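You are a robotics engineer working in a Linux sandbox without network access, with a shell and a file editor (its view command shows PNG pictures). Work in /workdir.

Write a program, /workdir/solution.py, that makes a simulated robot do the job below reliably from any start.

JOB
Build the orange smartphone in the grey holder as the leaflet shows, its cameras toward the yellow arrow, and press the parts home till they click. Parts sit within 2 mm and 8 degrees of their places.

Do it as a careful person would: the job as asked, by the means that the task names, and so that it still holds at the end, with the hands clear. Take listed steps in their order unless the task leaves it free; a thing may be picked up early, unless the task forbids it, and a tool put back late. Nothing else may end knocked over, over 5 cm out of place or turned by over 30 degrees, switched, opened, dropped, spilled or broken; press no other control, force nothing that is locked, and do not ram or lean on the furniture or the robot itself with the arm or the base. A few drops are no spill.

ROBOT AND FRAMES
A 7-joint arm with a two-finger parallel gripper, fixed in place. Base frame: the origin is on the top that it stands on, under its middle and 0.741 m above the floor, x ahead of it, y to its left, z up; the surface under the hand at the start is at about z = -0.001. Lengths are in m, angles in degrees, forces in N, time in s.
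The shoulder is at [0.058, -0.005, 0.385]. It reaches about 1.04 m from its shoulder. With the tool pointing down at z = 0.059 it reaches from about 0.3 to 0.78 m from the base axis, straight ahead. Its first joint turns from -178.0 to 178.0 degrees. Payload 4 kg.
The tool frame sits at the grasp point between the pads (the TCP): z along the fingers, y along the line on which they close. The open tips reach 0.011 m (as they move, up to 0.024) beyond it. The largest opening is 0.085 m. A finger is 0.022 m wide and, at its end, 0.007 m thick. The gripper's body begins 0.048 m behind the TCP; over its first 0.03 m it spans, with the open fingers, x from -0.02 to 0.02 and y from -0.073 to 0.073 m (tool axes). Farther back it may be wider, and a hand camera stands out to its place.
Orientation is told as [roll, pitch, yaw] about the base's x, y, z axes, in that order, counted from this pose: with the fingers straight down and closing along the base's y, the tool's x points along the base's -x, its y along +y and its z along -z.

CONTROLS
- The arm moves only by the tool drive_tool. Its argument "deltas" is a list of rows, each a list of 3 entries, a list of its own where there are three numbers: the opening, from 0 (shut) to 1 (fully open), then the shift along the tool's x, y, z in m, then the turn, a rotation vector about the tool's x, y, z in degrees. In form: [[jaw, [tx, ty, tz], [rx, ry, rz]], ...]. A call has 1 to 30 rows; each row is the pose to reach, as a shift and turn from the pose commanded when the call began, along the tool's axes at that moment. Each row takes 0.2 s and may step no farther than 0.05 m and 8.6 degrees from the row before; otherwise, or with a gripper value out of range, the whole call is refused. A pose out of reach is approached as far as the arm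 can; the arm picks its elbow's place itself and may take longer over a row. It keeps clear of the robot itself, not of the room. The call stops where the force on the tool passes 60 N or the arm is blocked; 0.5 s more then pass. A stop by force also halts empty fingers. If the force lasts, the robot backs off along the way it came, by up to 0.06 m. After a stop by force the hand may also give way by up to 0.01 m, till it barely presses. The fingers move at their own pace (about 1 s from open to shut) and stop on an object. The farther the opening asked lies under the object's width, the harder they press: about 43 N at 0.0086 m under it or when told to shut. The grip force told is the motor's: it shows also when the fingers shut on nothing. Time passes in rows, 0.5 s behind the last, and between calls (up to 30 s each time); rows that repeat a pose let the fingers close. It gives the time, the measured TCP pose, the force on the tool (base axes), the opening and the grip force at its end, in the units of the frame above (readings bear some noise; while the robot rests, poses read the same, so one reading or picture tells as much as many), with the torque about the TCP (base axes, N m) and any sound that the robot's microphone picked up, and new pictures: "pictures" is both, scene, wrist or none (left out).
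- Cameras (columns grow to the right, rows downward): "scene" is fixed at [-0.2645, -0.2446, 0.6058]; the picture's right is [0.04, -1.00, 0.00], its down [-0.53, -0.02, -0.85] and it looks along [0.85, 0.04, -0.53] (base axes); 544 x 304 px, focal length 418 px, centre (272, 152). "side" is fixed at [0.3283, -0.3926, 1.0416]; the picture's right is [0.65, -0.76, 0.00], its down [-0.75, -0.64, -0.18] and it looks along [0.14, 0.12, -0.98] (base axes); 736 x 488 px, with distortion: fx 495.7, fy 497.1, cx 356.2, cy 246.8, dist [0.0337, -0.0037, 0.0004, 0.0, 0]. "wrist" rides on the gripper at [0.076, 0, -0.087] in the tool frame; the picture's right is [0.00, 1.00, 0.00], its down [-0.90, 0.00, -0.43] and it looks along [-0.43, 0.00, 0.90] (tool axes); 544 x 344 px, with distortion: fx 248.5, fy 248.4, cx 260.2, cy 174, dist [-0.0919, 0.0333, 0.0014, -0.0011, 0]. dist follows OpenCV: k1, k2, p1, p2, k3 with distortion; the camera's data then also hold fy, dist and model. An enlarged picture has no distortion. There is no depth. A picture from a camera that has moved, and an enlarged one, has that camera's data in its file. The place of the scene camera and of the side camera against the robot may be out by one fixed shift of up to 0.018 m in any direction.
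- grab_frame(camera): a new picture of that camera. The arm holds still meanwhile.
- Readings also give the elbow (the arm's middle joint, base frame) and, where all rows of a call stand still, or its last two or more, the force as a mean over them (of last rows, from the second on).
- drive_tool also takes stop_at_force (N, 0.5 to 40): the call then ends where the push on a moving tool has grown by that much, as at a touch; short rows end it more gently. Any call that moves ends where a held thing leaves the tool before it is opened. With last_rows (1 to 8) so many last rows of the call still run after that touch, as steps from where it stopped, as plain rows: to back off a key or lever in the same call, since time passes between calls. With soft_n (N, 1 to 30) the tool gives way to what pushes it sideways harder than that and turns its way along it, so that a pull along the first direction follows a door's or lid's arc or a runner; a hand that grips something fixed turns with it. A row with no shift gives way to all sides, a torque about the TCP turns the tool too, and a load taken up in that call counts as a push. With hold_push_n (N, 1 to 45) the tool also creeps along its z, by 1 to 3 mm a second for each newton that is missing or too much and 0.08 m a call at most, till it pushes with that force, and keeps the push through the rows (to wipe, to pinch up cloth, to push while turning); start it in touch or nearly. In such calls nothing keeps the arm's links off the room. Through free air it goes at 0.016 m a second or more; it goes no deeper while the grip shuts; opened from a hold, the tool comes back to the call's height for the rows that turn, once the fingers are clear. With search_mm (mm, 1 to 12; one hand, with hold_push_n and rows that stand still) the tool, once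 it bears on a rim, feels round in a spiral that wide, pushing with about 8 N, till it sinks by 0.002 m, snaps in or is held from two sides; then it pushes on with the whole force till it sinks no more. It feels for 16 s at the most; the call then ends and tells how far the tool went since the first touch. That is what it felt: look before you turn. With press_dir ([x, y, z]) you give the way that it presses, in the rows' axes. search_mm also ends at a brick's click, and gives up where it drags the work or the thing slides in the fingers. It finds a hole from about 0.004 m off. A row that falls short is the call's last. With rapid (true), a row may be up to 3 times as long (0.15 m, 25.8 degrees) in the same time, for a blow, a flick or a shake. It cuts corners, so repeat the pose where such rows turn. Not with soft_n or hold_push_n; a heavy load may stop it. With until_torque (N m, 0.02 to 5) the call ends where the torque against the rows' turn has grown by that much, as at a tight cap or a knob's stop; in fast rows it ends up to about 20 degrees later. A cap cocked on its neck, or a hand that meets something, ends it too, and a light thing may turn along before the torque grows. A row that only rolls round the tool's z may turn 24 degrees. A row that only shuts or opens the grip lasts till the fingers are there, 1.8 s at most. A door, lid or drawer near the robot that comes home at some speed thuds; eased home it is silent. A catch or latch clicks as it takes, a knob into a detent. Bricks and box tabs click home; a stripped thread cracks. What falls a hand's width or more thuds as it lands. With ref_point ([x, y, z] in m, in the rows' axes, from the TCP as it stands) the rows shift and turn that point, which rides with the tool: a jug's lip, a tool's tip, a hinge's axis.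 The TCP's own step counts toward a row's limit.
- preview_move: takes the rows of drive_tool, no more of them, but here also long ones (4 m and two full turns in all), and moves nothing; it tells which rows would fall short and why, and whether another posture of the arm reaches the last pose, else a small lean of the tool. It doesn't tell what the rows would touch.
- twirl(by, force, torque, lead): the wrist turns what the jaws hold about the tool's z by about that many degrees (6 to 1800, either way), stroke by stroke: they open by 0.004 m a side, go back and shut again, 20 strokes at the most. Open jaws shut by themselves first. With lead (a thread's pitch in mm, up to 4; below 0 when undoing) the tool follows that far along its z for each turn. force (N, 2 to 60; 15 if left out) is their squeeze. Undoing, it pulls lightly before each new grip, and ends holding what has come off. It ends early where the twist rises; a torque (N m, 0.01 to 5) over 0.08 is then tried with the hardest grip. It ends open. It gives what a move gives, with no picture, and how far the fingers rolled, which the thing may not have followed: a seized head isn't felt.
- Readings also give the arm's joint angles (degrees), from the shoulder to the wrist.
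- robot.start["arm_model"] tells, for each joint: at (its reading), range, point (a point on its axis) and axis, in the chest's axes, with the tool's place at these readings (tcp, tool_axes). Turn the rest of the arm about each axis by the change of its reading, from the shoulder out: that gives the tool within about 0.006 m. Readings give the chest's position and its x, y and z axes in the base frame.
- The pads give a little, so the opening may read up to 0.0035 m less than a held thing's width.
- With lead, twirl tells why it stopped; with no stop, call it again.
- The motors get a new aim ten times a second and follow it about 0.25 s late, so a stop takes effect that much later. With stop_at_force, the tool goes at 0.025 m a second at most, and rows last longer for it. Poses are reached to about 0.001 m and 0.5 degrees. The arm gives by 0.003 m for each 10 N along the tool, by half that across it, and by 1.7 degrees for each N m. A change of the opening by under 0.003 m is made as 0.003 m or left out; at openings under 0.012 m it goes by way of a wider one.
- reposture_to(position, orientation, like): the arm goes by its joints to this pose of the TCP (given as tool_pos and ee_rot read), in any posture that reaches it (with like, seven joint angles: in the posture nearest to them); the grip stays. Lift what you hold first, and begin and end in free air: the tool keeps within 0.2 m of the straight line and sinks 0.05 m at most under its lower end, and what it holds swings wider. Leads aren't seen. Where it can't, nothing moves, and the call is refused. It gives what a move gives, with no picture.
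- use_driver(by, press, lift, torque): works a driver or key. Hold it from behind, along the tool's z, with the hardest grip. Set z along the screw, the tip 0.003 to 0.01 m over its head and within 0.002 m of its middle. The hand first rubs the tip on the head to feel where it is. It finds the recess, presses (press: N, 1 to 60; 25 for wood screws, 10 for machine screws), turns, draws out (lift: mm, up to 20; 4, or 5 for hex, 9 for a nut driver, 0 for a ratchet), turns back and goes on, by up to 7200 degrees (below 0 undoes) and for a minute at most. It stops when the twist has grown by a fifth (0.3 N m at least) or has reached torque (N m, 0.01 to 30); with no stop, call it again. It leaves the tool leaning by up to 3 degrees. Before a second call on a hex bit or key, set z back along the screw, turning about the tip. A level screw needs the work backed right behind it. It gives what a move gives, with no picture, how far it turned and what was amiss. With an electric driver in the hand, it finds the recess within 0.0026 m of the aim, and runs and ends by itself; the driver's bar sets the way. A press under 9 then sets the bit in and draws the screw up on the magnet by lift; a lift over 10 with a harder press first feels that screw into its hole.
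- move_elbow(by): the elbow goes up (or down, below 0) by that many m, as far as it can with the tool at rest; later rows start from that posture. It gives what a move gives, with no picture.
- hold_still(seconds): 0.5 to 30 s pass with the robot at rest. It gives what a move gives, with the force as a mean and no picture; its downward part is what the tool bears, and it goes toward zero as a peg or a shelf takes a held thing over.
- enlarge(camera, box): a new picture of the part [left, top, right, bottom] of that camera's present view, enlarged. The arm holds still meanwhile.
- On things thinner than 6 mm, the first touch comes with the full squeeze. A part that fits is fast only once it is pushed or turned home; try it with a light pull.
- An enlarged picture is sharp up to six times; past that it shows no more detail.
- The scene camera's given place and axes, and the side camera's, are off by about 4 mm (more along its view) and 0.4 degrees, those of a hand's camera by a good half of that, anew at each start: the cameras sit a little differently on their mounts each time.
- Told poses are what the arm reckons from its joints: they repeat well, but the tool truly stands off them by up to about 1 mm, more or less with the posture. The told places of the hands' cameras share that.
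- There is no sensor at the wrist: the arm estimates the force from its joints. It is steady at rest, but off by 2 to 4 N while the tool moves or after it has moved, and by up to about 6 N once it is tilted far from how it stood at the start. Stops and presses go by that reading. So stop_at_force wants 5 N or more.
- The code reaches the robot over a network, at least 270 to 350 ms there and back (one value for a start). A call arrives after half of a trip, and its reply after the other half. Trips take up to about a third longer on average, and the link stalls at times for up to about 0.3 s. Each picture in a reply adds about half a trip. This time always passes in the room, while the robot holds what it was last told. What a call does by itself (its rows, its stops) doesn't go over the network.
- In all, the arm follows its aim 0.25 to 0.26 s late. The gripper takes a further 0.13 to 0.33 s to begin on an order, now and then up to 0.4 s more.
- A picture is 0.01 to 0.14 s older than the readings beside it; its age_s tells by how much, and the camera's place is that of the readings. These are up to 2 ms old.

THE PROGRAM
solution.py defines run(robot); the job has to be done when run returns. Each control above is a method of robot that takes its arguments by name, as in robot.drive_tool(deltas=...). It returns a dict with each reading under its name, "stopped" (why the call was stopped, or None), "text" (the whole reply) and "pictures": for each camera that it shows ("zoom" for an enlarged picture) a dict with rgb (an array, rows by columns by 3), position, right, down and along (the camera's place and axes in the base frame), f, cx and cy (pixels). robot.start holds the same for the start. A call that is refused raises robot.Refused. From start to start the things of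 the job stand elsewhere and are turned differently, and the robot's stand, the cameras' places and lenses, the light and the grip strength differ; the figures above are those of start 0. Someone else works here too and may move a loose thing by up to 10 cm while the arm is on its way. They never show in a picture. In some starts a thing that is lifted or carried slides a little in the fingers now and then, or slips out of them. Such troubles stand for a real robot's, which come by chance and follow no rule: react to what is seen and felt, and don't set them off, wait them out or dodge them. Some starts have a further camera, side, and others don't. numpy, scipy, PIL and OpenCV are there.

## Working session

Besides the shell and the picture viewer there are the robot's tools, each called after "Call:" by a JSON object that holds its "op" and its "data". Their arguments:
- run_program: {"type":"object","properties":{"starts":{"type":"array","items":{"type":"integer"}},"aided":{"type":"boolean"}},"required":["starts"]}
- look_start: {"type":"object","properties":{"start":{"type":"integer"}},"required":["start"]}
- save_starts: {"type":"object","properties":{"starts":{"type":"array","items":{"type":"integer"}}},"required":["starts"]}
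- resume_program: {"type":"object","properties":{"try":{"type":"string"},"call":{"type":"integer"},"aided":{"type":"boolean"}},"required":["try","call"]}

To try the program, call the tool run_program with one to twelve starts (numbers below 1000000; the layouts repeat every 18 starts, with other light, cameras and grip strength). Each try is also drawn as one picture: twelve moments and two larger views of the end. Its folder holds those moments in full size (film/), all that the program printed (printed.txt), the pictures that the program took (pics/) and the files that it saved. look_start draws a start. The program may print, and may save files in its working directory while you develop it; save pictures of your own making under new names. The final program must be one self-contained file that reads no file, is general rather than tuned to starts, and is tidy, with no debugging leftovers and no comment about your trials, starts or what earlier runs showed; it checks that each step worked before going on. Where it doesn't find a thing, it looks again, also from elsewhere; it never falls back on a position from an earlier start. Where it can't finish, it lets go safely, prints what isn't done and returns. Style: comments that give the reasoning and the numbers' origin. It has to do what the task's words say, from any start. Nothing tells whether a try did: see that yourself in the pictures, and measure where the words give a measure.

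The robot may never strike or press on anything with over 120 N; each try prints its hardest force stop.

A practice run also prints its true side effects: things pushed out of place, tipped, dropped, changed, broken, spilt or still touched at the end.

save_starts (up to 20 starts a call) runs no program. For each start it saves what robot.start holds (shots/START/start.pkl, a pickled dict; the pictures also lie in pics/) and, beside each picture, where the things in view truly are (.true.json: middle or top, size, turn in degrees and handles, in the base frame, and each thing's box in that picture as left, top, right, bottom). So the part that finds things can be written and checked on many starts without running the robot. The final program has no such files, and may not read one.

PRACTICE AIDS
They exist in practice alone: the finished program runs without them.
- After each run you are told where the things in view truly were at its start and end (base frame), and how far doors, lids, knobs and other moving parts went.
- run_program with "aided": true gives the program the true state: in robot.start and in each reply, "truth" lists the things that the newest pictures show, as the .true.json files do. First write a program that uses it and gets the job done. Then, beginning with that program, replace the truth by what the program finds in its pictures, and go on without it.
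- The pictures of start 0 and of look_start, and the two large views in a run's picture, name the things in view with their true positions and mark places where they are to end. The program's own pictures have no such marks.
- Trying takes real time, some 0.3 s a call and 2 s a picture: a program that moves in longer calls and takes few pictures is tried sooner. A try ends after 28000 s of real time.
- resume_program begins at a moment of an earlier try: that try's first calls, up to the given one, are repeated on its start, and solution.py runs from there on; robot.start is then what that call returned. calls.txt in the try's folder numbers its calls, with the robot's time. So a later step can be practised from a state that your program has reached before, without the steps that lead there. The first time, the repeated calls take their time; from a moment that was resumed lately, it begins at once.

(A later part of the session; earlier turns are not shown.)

View /tmp/m.png

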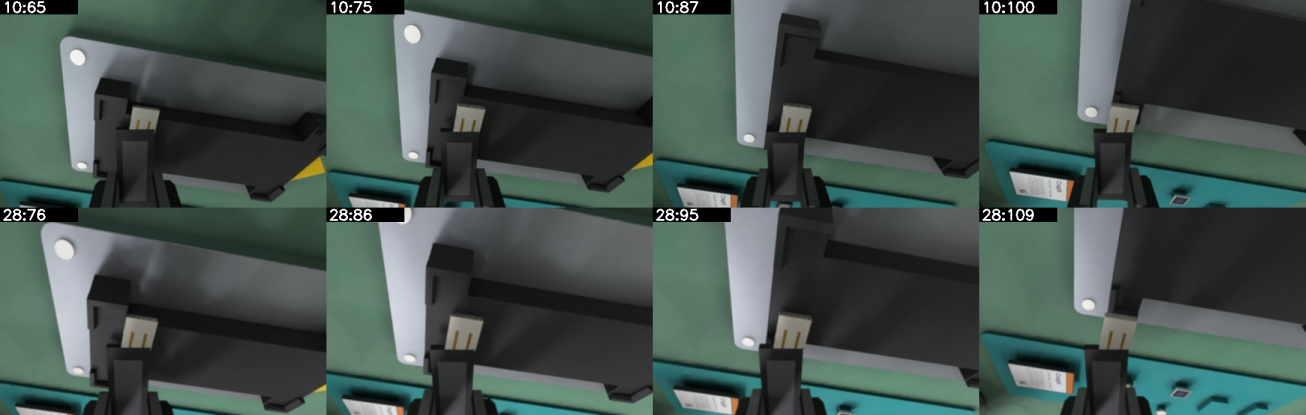

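```bash
cd /workdir && cat dev/cfg.json && ls runs | tail -5 && df -h . | tail -1 && wc src/*.py && cat dev/build.sh && awk 'length>130 {print FILENAME": "FNR": "length}' src/*.py
```

```text
{"tries":16,"real":900,"calls":500,"only":["frame","wide"],"groups":{"10":["code","pair8.txt"],"28":["code","pair8.txt"],"46":["code","pair8.txt"]},"v":{"10":[20,0,12,20,8],"28":[20,0,14,30,12],"46":[50,0,5]}}
089_start46
090_start10
090_start28
091_start10
091_start28
/dev/vda        252G  4.4G   77G   6% /
    67    191   1469 src/1_geometry.py
   237   1985  13170 src/2_kit.py
   295   2131  15451 src/3_vision.py
   235   1594  12260 src/4_arm.py
   344   2988  21766 src/5_bench.py
   672   5250  39995 src/6_job.py
  1850  14139 104111 total
#!/bin/bash
# build.sh final | dev [extra.py]
cd /workdir
if [ "$1" = final ]; then cat src/*.py > solution.py; else cat src/*.py $2 dev/wrap.py > solution.py; fi
python3 -m py_compile solution.py && wc -l solution.py
src/2_kit.py: 231: 131
src/5_bench.py: 174: 131
src/6_job.py: 245: 132
```

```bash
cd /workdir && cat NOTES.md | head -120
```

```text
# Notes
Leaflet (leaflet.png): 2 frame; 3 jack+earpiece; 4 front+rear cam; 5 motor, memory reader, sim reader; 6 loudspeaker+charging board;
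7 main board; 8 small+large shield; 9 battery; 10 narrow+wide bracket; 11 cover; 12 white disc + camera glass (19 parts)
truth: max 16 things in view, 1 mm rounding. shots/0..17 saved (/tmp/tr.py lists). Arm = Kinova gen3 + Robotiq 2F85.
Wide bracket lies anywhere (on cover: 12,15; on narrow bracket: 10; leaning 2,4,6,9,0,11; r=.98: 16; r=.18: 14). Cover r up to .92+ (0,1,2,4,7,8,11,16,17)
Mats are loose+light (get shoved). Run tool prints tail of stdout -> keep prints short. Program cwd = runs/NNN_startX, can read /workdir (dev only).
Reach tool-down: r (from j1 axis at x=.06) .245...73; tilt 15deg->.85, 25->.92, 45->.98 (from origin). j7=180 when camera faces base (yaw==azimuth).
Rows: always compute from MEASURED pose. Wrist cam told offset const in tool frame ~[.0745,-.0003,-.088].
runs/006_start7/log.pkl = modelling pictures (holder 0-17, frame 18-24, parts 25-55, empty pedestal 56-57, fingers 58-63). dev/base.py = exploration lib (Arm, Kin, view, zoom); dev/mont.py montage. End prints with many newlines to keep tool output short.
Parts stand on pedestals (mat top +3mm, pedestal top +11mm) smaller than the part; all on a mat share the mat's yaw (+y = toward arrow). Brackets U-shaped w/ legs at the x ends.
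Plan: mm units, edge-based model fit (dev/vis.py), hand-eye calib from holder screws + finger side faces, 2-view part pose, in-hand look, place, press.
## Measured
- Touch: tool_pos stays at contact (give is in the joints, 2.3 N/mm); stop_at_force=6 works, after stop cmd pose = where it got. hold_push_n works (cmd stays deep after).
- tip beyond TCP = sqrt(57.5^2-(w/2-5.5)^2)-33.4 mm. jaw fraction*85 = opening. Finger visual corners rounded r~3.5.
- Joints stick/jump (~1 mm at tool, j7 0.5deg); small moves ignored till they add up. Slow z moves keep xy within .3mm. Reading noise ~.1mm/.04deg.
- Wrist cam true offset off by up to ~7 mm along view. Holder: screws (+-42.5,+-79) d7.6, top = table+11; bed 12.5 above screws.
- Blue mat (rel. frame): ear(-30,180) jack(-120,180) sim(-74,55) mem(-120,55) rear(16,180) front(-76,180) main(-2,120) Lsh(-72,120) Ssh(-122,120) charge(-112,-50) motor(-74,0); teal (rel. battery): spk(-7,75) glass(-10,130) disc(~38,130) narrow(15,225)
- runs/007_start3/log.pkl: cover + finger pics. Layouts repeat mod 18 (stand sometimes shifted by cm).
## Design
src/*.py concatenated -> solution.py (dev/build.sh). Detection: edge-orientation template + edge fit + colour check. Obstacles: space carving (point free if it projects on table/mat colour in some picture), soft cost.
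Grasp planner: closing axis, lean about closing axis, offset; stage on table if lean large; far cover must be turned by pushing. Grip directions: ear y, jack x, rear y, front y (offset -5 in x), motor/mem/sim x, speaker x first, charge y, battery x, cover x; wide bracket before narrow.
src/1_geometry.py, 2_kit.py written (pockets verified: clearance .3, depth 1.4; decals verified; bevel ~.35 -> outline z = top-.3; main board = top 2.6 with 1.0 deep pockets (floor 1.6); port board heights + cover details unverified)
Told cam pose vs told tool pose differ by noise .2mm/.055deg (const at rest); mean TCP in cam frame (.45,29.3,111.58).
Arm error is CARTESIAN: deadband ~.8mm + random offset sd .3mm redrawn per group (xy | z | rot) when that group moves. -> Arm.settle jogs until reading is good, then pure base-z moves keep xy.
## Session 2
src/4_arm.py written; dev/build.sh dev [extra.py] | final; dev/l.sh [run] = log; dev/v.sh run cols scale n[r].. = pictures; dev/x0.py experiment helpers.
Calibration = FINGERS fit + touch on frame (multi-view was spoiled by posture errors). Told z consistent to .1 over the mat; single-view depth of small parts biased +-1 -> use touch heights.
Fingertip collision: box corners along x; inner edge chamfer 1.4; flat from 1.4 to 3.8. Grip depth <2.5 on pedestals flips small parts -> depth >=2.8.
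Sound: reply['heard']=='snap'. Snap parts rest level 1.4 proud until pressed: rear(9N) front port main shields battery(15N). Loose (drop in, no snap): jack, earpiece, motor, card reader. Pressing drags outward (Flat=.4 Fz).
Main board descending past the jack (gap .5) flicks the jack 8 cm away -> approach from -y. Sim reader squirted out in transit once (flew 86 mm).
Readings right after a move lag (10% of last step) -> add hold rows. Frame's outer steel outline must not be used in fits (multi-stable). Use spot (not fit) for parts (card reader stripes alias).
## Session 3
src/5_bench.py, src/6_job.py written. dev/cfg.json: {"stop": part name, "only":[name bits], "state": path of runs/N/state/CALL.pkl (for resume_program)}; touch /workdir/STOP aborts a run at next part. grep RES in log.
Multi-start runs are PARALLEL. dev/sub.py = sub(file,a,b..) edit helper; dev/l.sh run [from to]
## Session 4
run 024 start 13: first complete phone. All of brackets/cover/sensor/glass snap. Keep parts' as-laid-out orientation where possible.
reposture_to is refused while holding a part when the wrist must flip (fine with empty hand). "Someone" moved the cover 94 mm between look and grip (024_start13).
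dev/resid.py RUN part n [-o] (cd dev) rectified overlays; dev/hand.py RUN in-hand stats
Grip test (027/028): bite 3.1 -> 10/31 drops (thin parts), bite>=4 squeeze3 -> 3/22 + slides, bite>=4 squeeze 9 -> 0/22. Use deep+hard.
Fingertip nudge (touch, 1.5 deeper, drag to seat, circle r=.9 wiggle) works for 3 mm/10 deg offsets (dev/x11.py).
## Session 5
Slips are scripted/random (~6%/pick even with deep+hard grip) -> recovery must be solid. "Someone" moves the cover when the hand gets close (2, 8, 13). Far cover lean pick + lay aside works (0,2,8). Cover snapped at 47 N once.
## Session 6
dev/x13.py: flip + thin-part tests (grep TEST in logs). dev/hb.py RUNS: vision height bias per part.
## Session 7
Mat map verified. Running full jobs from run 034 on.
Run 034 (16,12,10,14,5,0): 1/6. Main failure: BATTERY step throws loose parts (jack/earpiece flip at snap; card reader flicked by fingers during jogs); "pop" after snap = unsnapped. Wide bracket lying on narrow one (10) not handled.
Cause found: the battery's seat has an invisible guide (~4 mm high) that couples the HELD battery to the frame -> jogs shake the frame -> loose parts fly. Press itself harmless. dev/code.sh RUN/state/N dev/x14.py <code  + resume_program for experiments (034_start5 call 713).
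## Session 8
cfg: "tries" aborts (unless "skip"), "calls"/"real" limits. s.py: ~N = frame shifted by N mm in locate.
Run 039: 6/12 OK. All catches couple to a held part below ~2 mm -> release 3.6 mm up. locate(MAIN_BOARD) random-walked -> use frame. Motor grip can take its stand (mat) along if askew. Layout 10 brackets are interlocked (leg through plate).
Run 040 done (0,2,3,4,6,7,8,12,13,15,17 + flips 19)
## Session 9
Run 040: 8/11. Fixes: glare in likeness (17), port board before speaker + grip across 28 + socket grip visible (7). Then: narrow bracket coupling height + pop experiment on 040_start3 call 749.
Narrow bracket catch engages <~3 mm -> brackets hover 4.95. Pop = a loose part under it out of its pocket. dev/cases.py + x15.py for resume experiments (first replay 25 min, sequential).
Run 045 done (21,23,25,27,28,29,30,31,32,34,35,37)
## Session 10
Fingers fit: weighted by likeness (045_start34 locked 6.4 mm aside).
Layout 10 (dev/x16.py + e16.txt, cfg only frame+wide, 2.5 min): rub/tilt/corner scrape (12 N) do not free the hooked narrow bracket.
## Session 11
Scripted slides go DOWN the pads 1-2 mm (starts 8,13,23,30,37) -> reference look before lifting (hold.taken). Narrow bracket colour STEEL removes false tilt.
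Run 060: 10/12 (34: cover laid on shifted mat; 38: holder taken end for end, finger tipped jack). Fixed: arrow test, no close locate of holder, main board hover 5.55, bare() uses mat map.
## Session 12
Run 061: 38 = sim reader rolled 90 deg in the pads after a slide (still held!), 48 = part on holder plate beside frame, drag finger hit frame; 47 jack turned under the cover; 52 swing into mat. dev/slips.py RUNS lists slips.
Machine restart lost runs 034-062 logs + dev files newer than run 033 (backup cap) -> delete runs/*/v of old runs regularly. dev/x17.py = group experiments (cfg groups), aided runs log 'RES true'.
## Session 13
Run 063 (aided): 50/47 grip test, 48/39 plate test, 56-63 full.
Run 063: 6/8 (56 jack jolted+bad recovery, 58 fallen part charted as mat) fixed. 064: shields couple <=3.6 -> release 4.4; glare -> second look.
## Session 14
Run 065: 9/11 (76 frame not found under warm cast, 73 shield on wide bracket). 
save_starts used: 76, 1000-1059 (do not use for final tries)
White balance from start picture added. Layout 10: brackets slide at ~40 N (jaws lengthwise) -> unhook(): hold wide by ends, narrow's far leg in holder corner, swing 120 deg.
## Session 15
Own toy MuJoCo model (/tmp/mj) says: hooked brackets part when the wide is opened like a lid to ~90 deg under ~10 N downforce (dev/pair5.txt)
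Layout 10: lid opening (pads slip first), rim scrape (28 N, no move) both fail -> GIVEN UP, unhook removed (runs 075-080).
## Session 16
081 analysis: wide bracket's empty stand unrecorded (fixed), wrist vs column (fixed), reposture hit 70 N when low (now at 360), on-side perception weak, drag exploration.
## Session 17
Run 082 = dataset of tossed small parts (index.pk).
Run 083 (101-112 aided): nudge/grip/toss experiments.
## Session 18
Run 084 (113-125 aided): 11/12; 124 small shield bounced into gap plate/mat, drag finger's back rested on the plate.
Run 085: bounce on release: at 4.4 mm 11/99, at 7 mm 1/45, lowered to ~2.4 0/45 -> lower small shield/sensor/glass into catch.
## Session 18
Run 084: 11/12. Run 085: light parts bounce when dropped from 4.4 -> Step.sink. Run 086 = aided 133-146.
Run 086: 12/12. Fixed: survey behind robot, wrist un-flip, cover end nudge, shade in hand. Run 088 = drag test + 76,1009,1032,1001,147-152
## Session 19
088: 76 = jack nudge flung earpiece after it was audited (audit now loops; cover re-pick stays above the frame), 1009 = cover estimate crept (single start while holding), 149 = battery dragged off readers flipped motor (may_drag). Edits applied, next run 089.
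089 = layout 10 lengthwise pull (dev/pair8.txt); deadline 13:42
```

```bash
cd /workdir && echo '{"tries":16,"real":2900,"calls":1600}' > dev/cfg.json && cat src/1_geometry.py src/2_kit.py
```

```text
"""Builds the orange smartphone in its holder, in the leaflet's order.

Lengths are in mm and angles in degrees; poses are 4 x 4 matrices in the base frame.
"""
import contextlib
import copy
import functools
import itertools
from dataclasses import dataclass

import cv2
import numpy as np
from scipy.ndimage import binary_fill_holes
from scipy.spatial.transform import Rotation


class Trouble(Exception):
    """A step did not work out."""


# ------------------------------------------------------------------ geometry

DOWN = np.diag([-1.0, 1.0, -1.0, 1.0])  # the tool's axes at roll = pitch = yaw = 0
inv = np.linalg.inv
norm = np.linalg.norm


def pose(place=(0, 0, 0), turn=(0, 0, 0)):
    T = np.eye(4)
    T[:3, :3] = cv2.Rodrigues(np.radians(np.asarray(turn, float)))[0]
    T[:3, 3] = place
    return T


def level(x=0.0, y=0.0, z=0.0, yaw=0.0):
    return pose((x, y, z), (0, 0, yaw))


def carry(T, points):
    return np.asarray(points) @ T[:3, :3].T + T[:3, 3]


def turn_of(T):
    return Rotation.from_matrix(T[:3, :3]).as_rotvec(degrees=True)


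def yaw_of(T):
    return np.degrees(np.arctan2(-T[0, 1], T[1, 1]))


def tilt_of(T):
    return np.degrees(np.arccos(min(1.0, abs(T[2, 2]))))


def flattened(T):
    return level(*T[:3, 3], yaw_of(T))


def wrap(angle, period=360.0):
    return (angle + period / 2) % period - period / 2


def apart(A, B):
    """Distance between two poses as seen from above."""
    return norm(A[:2, 3] - B[:2, 3])


# ------------------------------------------------------------------- the kit
# Sizes, patterns and colours are measured on enlarged pictures of the kit. A model's
# origin is the middle of its underside; +y is the end that goes toward the arrow.

STEEL, WHITE, BLACK, SLATE = (150, 150, 148), (185, 185, 180), (45, 45, 48), (100, 103, 112)
GOLD, COPPER, RED, ORANGE = (175, 138, 48), (170, 98, 52), (165, 45, 42), (195, 72, 42)
GREEN, BLUE, LENS, INK = (45, 108, 62), (40, 62, 120), (45, 55, 105), (15, 17, 27)
TABLE = (82, 114, 95)


@dataclass
class Face:
    """A level rounded rectangle of one colour.

    Where a wall has the colour of the face above it, the edge that shows is the wall's
    foot. `near` and `far` give that height for the sides toward and away from the camera.
    """
    colour: tuple
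    w: float
    h: float
    z: float
    r: float = 0.0
    x: float = 0.0
    y: float = 0.0
    near: float = None
    far: float = None
    exact: bool = True  # whether the outline is true to the thing

    def depth(self, points):
        """How far points lie inside the outline (negative outside)."""
        d = abs(points[..., :2] - (self.x, self.y)) - (self.w / 2 - self.r, self.h / 2 - self.r)
        return self.r - norm(np.maximum(d, 0), axis=-1) - np.minimum(d.max(-1), 0)

    def outline(self, step):
        """Rows of x, y, outward normal, near height and far height along the outline."""
        a, b, rows = self.w / 2 - self.r, self.h / 2 - self.r, []

        def spread(half):
            n = int(np.ceil(2 * half / step)) if half > 0.35 else 0
            return ((np.arange(n) + 0.5) * 2 / max(n, 1) - 1) * half

        for s in (1, -1):
            rows += [(u, s * self.h / 2, 0, s) for u in spread(a)]
            rows += [(s * self.w / 2, u, s, 0) for u in spread(b)]
        if self.r > 1.2 or not rows:
            n = 4 * int(np.ceil(2 * self.r / step))
            for t in (np.arange(n) + 0.5) * 2 * np.pi / n:
                c, s = np.cos(t), np.sin(t)
                rows.append((np.sign(c) * a + self.r * c, np.sign(s) * b + self.r * s, c, s))
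        heights = [self.z if z is None else z for z in (self.near, self.far)]
        return np.array([(x + self.x, y + self.y, nx, ny, *heights) for x, y, nx, ny in rows])


def disc(colour, d, z, **more):
    return Face(colour, d, d, z, d / 2, **more)


def grid(colour, w, h, z, xs, ys, **more):
    return [Face(colour, w, h, z, x=x, y=y, **more) for x in xs for y in ys]


class Model:
    """How a thing looks from above: faces painted one over the other."""

    def __init__(self, name, height, folds, faces, rim=True, behind=None, legs=0.0, bevel=0.0):
        self.name, self.faces, self.height, self.behind = name, faces, height, behind
        self.legs = legs  # a bracket is a thin plate on two legs of this height, at its ends along x
        self.folds = folds  # it looks the same after 1/folds of a turn; 0 if it is round
        self.size = np.array([2 * max(abs(f.x) + f.w / 2 for f in faces),
                              2 * max(abs(f.y) + f.h / 2 for f in faces)])
        self.colours = np.array([f.colour for f in faces] + [behind or BLACK], float)
        outlines = [f.outline(np.sqrt(self.size.prod()) / 40 + 0.4) for f in faces if f.exact]
        edges = np.vstack(outlines)
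        inner, outer = (self.face_at(edges[:, :2] + s * edges[:, 2:4]) for s in (-0.1, 0.1))
        step = self.colours[outer] - self.colours[inner]
        keep = np.where(outer < 0, rim, step.any(1))
        # The colour step across an edge is known, except at the rim, where anything may lie behind.
        # Metal brightens and darkens with the light, so of a small step only the change of hue counts.
        step -= step.mean(1, keepdims=True) * (abs(step.mean(1, keepdims=True)) < 40)
        known = ((outer >= 0) | bool(behind)) & (norm(step, axis=1) > 10)
        step *= (known / np.maximum(norm(step, axis=1), 1))[:, None]
        edges[:, :2] -= bevel * edges[:, 2:4]
        self.edges, self.steps = edges[keep], step[keep]
        self.widths = np.repeat([min(f.w, f.h) for f in faces if f.exact], [len(o) for o in outlines])[keep]
        # Points away from all edges, with the face that each lies on, for comparing colours.
        points = (np.random.default_rng(0).random((300, 2)) - 0.5) * self.size
        index, clear = self.face_at(points), np.min([abs(f.depth(points)) for f in faces], 0)
        keep = (index >= 0) & (clear > 0.2 + self.size.min() / 100)
        self.patches = np.c_[points, self.height_at(points)][keep], index[keep]

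    @functools.lru_cache(maxsize=None)
    def blurred(self, blur):
        """The colours at the patches when details are smeared over `blur` mm."""
        points, own = self.patches
        index = self.face_at(points[:, None, :2] + blur * np.random.default_rng(0).normal(size=(24, 2)))
        return self.colours[np.where(index < 0, own[:, None], index)].mean(1)

    def overturned(self):
        """The plain shapes that a fallen part may show: on its back and, if it is stout, on a side."""
        body, (w, h), t = self.faces[0], self.size, self.height
        folds = 2 if self.folds == 1 else self.folds
        bevel = 0.25 * (body.colour in (STEEL, GOLD, COPPER))  # a bright face ends where its bevel begins
        back = Face(body.colour, w, h, t - self.legs - 0.3, body.r, near=body.near if t > 5 else None)
        return [Model(self.name, t, folds, [back], behind=self.behind, legs=self.legs, bevel=bevel)] + [
            Model(self.name, high, 2, [Face(body.colour, long + 0.5 - 1.2 * min(body.r, 3), t - 0.2, high - 0.4)], bevel=bevel)
            for long, high in {(w, h), (h, w)} if high < 6 * t]

    def face_at(self, points):
        index = np.full(points.shape[:-1], -1)
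        for k, face in enumerate(self.faces):
            index[face.depth(points) > 0] = k
        return index

    def height_at(self, points):
        return np.array([face.z for face in self.faces] + [-np.inf])[self.face_at(points)]

    def corners(self, margin=0.0):
        x, y = self.size / 2 + margin
        return np.array(list(itertools.product((-x, x), (-y, y), (0, self.height))))

    def box(self, T, margin=0.0):
        corners = self.corners(margin)
        return T, corners[0], corners[-1]


FLOOR, RIM = 2.4, 3.8  # heights of the frame's pocket floors and of the walls between them

JACK = Model("headphone jack", 4.2, 2, [
    Face(GREEN, 7, 14, 4.0, 0.8), *grid(GOLD, 1.5, 2.2, 4.2, (-2, 2), (-4, 0, 4))])
EARPIECE = Model("earpiece", 3.4, 2, [Face(STEEL, 15, 9, 3.1, 0.8), Face(BLACK, 12, 6, 3.4, 1.5)])
FRONT_CAMERA = Model("front camera", 4.0, 4, [
    Face(GOLD, 9, 9, 3.7, 0.8), disc(BLACK, 6.4, 4), disc(LENS, 1.4, 4)])
REAR_CAMERA = Model("rear camera", 5.0, 4, [
    Face(STEEL, 12, 12, 4.6, 0.8), disc(BLACK, 9.4, 5), disc(LENS, 2, 5)])
MOTOR = Model("vibration motor", 3.4, 0, [disc(STEEL, 9.9, 3.1), disc(RED, 8, 3.4)])
CARD_READER = Model("memory card reader", 3.2, 2, [
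    Face(STEEL, 11, 14, 2.9, 0.8), *grid(GOLD, 0.8, 8, 3.2, np.arange(-3.5, 4, 1.4), (0,))])
SIM_READER = Model("sim reader", 3.2, 2, [
    Face(STEEL, 11, 24, 2.9, 0.8), *grid(BLACK, 2, 4, 3.2, (-2.4, 2.4), (-7, 0, 7))])
SPEAKER = Model("loudspeaker", 4.2, 2, [
    Face(BLACK, 19, 15, 3.9, 1.5, near=0.5), Face(SLATE, 14, 10, 4.2, 2)])
PORT_BOARD = Model("charging port board", 4.2, 1, [
    Face(GREEN, 28, 15, 1.5, 1, near=0.8), Face(STEEL, 8.8, 7, 4.2, 0.8, 2.6, -4, exact=False),
    Face(BLACK, 8, 3.4, 2.6, 0, -8, 3.7, near=1.6),
    *[Face(STEEL, 0.8, 1.5, 1.6, x=x, y=y) for x, y in ((-2.67, 5.5), (4.9, 5.25), (-9.87, -1.15))],
    *[Face(STEEL, 1.5, 0.8, 1.6, x=x, y=y) for x, y in ((5.33, 3.52), (-9.24, 0.52), (-6.97, -5.69), (-5.67, 0))]])
MAIN_BOARD = Model("main board", 2.6, 1, [
    Face(BLUE, 50, 22, 2.6, 1), Face(WHITE, 3.8, 13.2, 2.6, x=21.6),
    Face(GOLD, 14.55, 16.55, 1.6, 0.8, 11, near=2.6), Face(BLUE, 12.5, 14.5, 1.6, 0.5, 11),
    Face(GOLD, 24.55, 16.55, 1.6, 0.8, -10.5, near=2.6), Face(BLUE, 22.5, 14.5, 1.6, 0.5, -10.5),
    Face(BLACK, 8, 9, 1.6, x=11), Face(BLACK, 11, 11, 1.6, x=-13), Face(BLACK, 5, 7, 1.6, x=-3.5, y=2)])
SMALL_SHIELD = Model("small shield", 2.8, 2, [
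    Face(COPPER, 14, 16, 2.5, 0.6), *grid(BLACK, 1, 1, 2.8, (-3.5, 3.5), (-4, 0, 4), r=0.5)])
LARGE_SHIELD = Model("large shield", 2.8, 2, [
    Face(STEEL, 24, 16, 2.5, 0.6), *grid(BLACK, 1, 1, 2.8, (-6, 6), (-4, 0, 4), r=0.5)])
BATTERY = Model("battery", 4.6, 1, [
    Face(BLACK, 40, 57, 4.2, 1.5, near=0.5), Face(WHITE, 38, 49, 4.6, 0.5, y=-3),
    Face(COPPER, 38, 5.6, 4.6, y=24.9)], rim=False)  # its black rim does not show on the frame
WIDE_BRACKET = Model("wide bracket", 4.8, 2, [
    Face(BLACK, 53.2, 21, 4.6, near=3.8), Face(SLATE, 40, 14, 4.8)], legs=3.6)
NARROW_BRACKET = Model("narrow bracket", 4.2, 2, [
    Face(STEEL, 52.6, 14, 4.2), *grid(GOLD, 40, 1.4, 4.2, (0,), (-3, 3))], legs=3.0)
COVER = Model("orange cover", 7.8, 1, [
    Face(ORANGE, 59, 126, 7.8, 8, near=0), disc(GOLD, 8, 6.8, y=26),
    disc(BLACK, 10, 7.1, x=-18, y=51)], behind=SLATE)  # all else is less orange
COVER_PATCH = Model("patch of the cover", 7.8, 0, [disc(ORANGE, 7, 7.8)])
SENSOR = Model("fingerprint sensor", 2.8, 0, [disc(STEEL, 11.8, 2.5), disc(WHITE, 10, 2.8, exact=False)])
# In some light the sensor's steel is as bright as its white face. Only the edge between them tells its top from its back.
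SENSOR_FACE = Model("sensor's face", 2.8, 0, [disc(STEEL, 11.8, 2.5), disc(WHITE, 10, 2.8)], rim=False)
GLASS = Model("camera glass", 2.8, 4, [
    Face(STEEL, 15, 15, 2.5, 1.5), Face(INK, 13, 13, 2.8, 1), disc(LENS, 7, 2.8)])

# The middles of the frame's pockets, which are 0.3 mm wider all round than their parts.
POCKETS = {JACK: (22, 50), EARPIECE: (-2, 53), FRONT_CAMERA: (12, 53), REAR_CAMERA: (-18, 51),
           MOTOR: (21, -32), CARD_READER: (21, -16), SIM_READER: (21, 6), SPEAKER: (15, -50),
           PORT_BOARD: (-10.5, -50), MAIN_BOARD: (0, 31.5), BATTERY: (-6.5, -10.5)}
FRAME = Model("frame", RIM, 1, [
    Face(STEEL, 59, 126, FLOOR, 8), Face(BLACK, 56.4, 123.4, RIM, 6.7, near=FLOOR),
    *[Face(STEEL, *(part.size + 0.6), FLOOR, 0 if part.folds else 5.3, x, y, near=RIM)
      for part, (x, y) in POCKETS.items()]], rim=False)  # its shiny rim shows several edges

# The holder's bed carries the frame. The arrow is drawn as a disc inside its triangle.
PLATE, BED = 10.2, 24.0
SCREW_HEADS = grid(WHITE, 7.6, 7.6, PLATE + 1, (-42.5, 42.5), (-79, 79), r=3.8)
HOLDER = Model("holder", BED, 1, [
    Face(SLATE, 101, 174, PLATE, 6, near=0), Face(BLACK, 45, 134, BED, near=PLATE),
    *grid(BLACK, 67, 16, BED + 3, (0,), (-59, 59), near=PLATE), *SCREW_HEADS,
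    disc(GOLD, 13, BED, y=75, exact=False)])
ARROW = Model("arrow", BED, 0, [disc(GOLD, 10, BED)])
HOLDER_BOXES = [  # round the plate, the bed, the corner blocks and the arrow
    ((-50.5, -87, 0), (50.5, 87, PLATE + 1)), ((-22.5, -67, 0), (22.5, 67, BED)),
    *[((x - 5.5, y - 8, 0), (x + 5.5, y + 8, BED + 3.9)) for x in (-28, 28) for y in (-59, 59)],
    *[((-half, 69, 0), (half, 88 - 1.2 * half, BED)) for half in (4, 7, 10, 13)]]

# The sides of the two shut fingers as the wrist camera sees them, with the slit between the pads.
FINGERS = Model("fingers", 0, 2, [Face(SLATE, 11.2, 33.8, 0), Face(BLACK, 1.6, 33.8, 0)])

CATCH = 4.4  # a catch takes hold from 3.6 mm above its seat; lining a part up any lower would shake the frame
GENTLY = 1.9  # the lightest parts are lowered so far into their catches; dropped, they may bounce out


@dataclass(eq=False)
class Step:
    """A part, what it goes onto, and its seat there."""
    part: Model
    base: Model
    seat: np.ndarray
    proud: float = 0.0  # how far a catch holds it above its seat until it is pressed; 0 if it drops in
    walls: float = 1.6  # how high above the seat something is in its way
    sink: float = 0.0  # how far it is lowered once it is lined up

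    @property
    def hover(self):
        """The height above the seat at which the part is lined up."""
        return max(self.walls + 0.35, CATCH * bool(self.proud))


def pocket(part, proud=0.0, **more):
    return Step(part, FRAME, level(*POCKETS[part], FLOOR), proud, **more)


# The leaflet's steps 2 to 12, one to a line. Within a line, the order leaves room for the fingers.
STEPS = [
    Step(FRAME, HOLDER, level(z=BED), walls=6, sink=6.35),
    pocket(JACK), pocket(EARPIECE),
    pocket(FRONT_CAMERA, 1.4), pocket(REAR_CAMERA, 1.4),
    pocket(MOTOR), pocket(CARD_READER), pocket(SIM_READER),
    pocket(PORT_BOARD, 1.4), pocket(SPEAKER),
    pocket(MAIN_BOARD, 1.4, walls=5.2),  # the fingers reach below it, and have to stay above the jack
    Step(SMALL_SHIELD, MAIN_BOARD, level(11, 0, 1.8), 1.2, sink=GENTLY), Step(LARGE_SHIELD, MAIN_BOARD, level(-10.5, 0, 1.8), 1.2),
    pocket(BATTERY, 1.4, walls=4.2),
    *[Step(bracket, FRAME, level(0, y, RIM), 1.4, walls=4.6) for bracket, y in ((WIDE_BRACKET, 31.5), (NARROW_BRACKET, -50))],
    Step(COVER, FRAME, level(z=FLOOR), 1.4, walls=7, sink=2.95),
    *[Step(part, COVER, level(x, y, 6.8), 1.2, sink=GENTLY) for part, x, y in ((SENSOR, 0, 26), (GLASS, -18, 51))]]
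```

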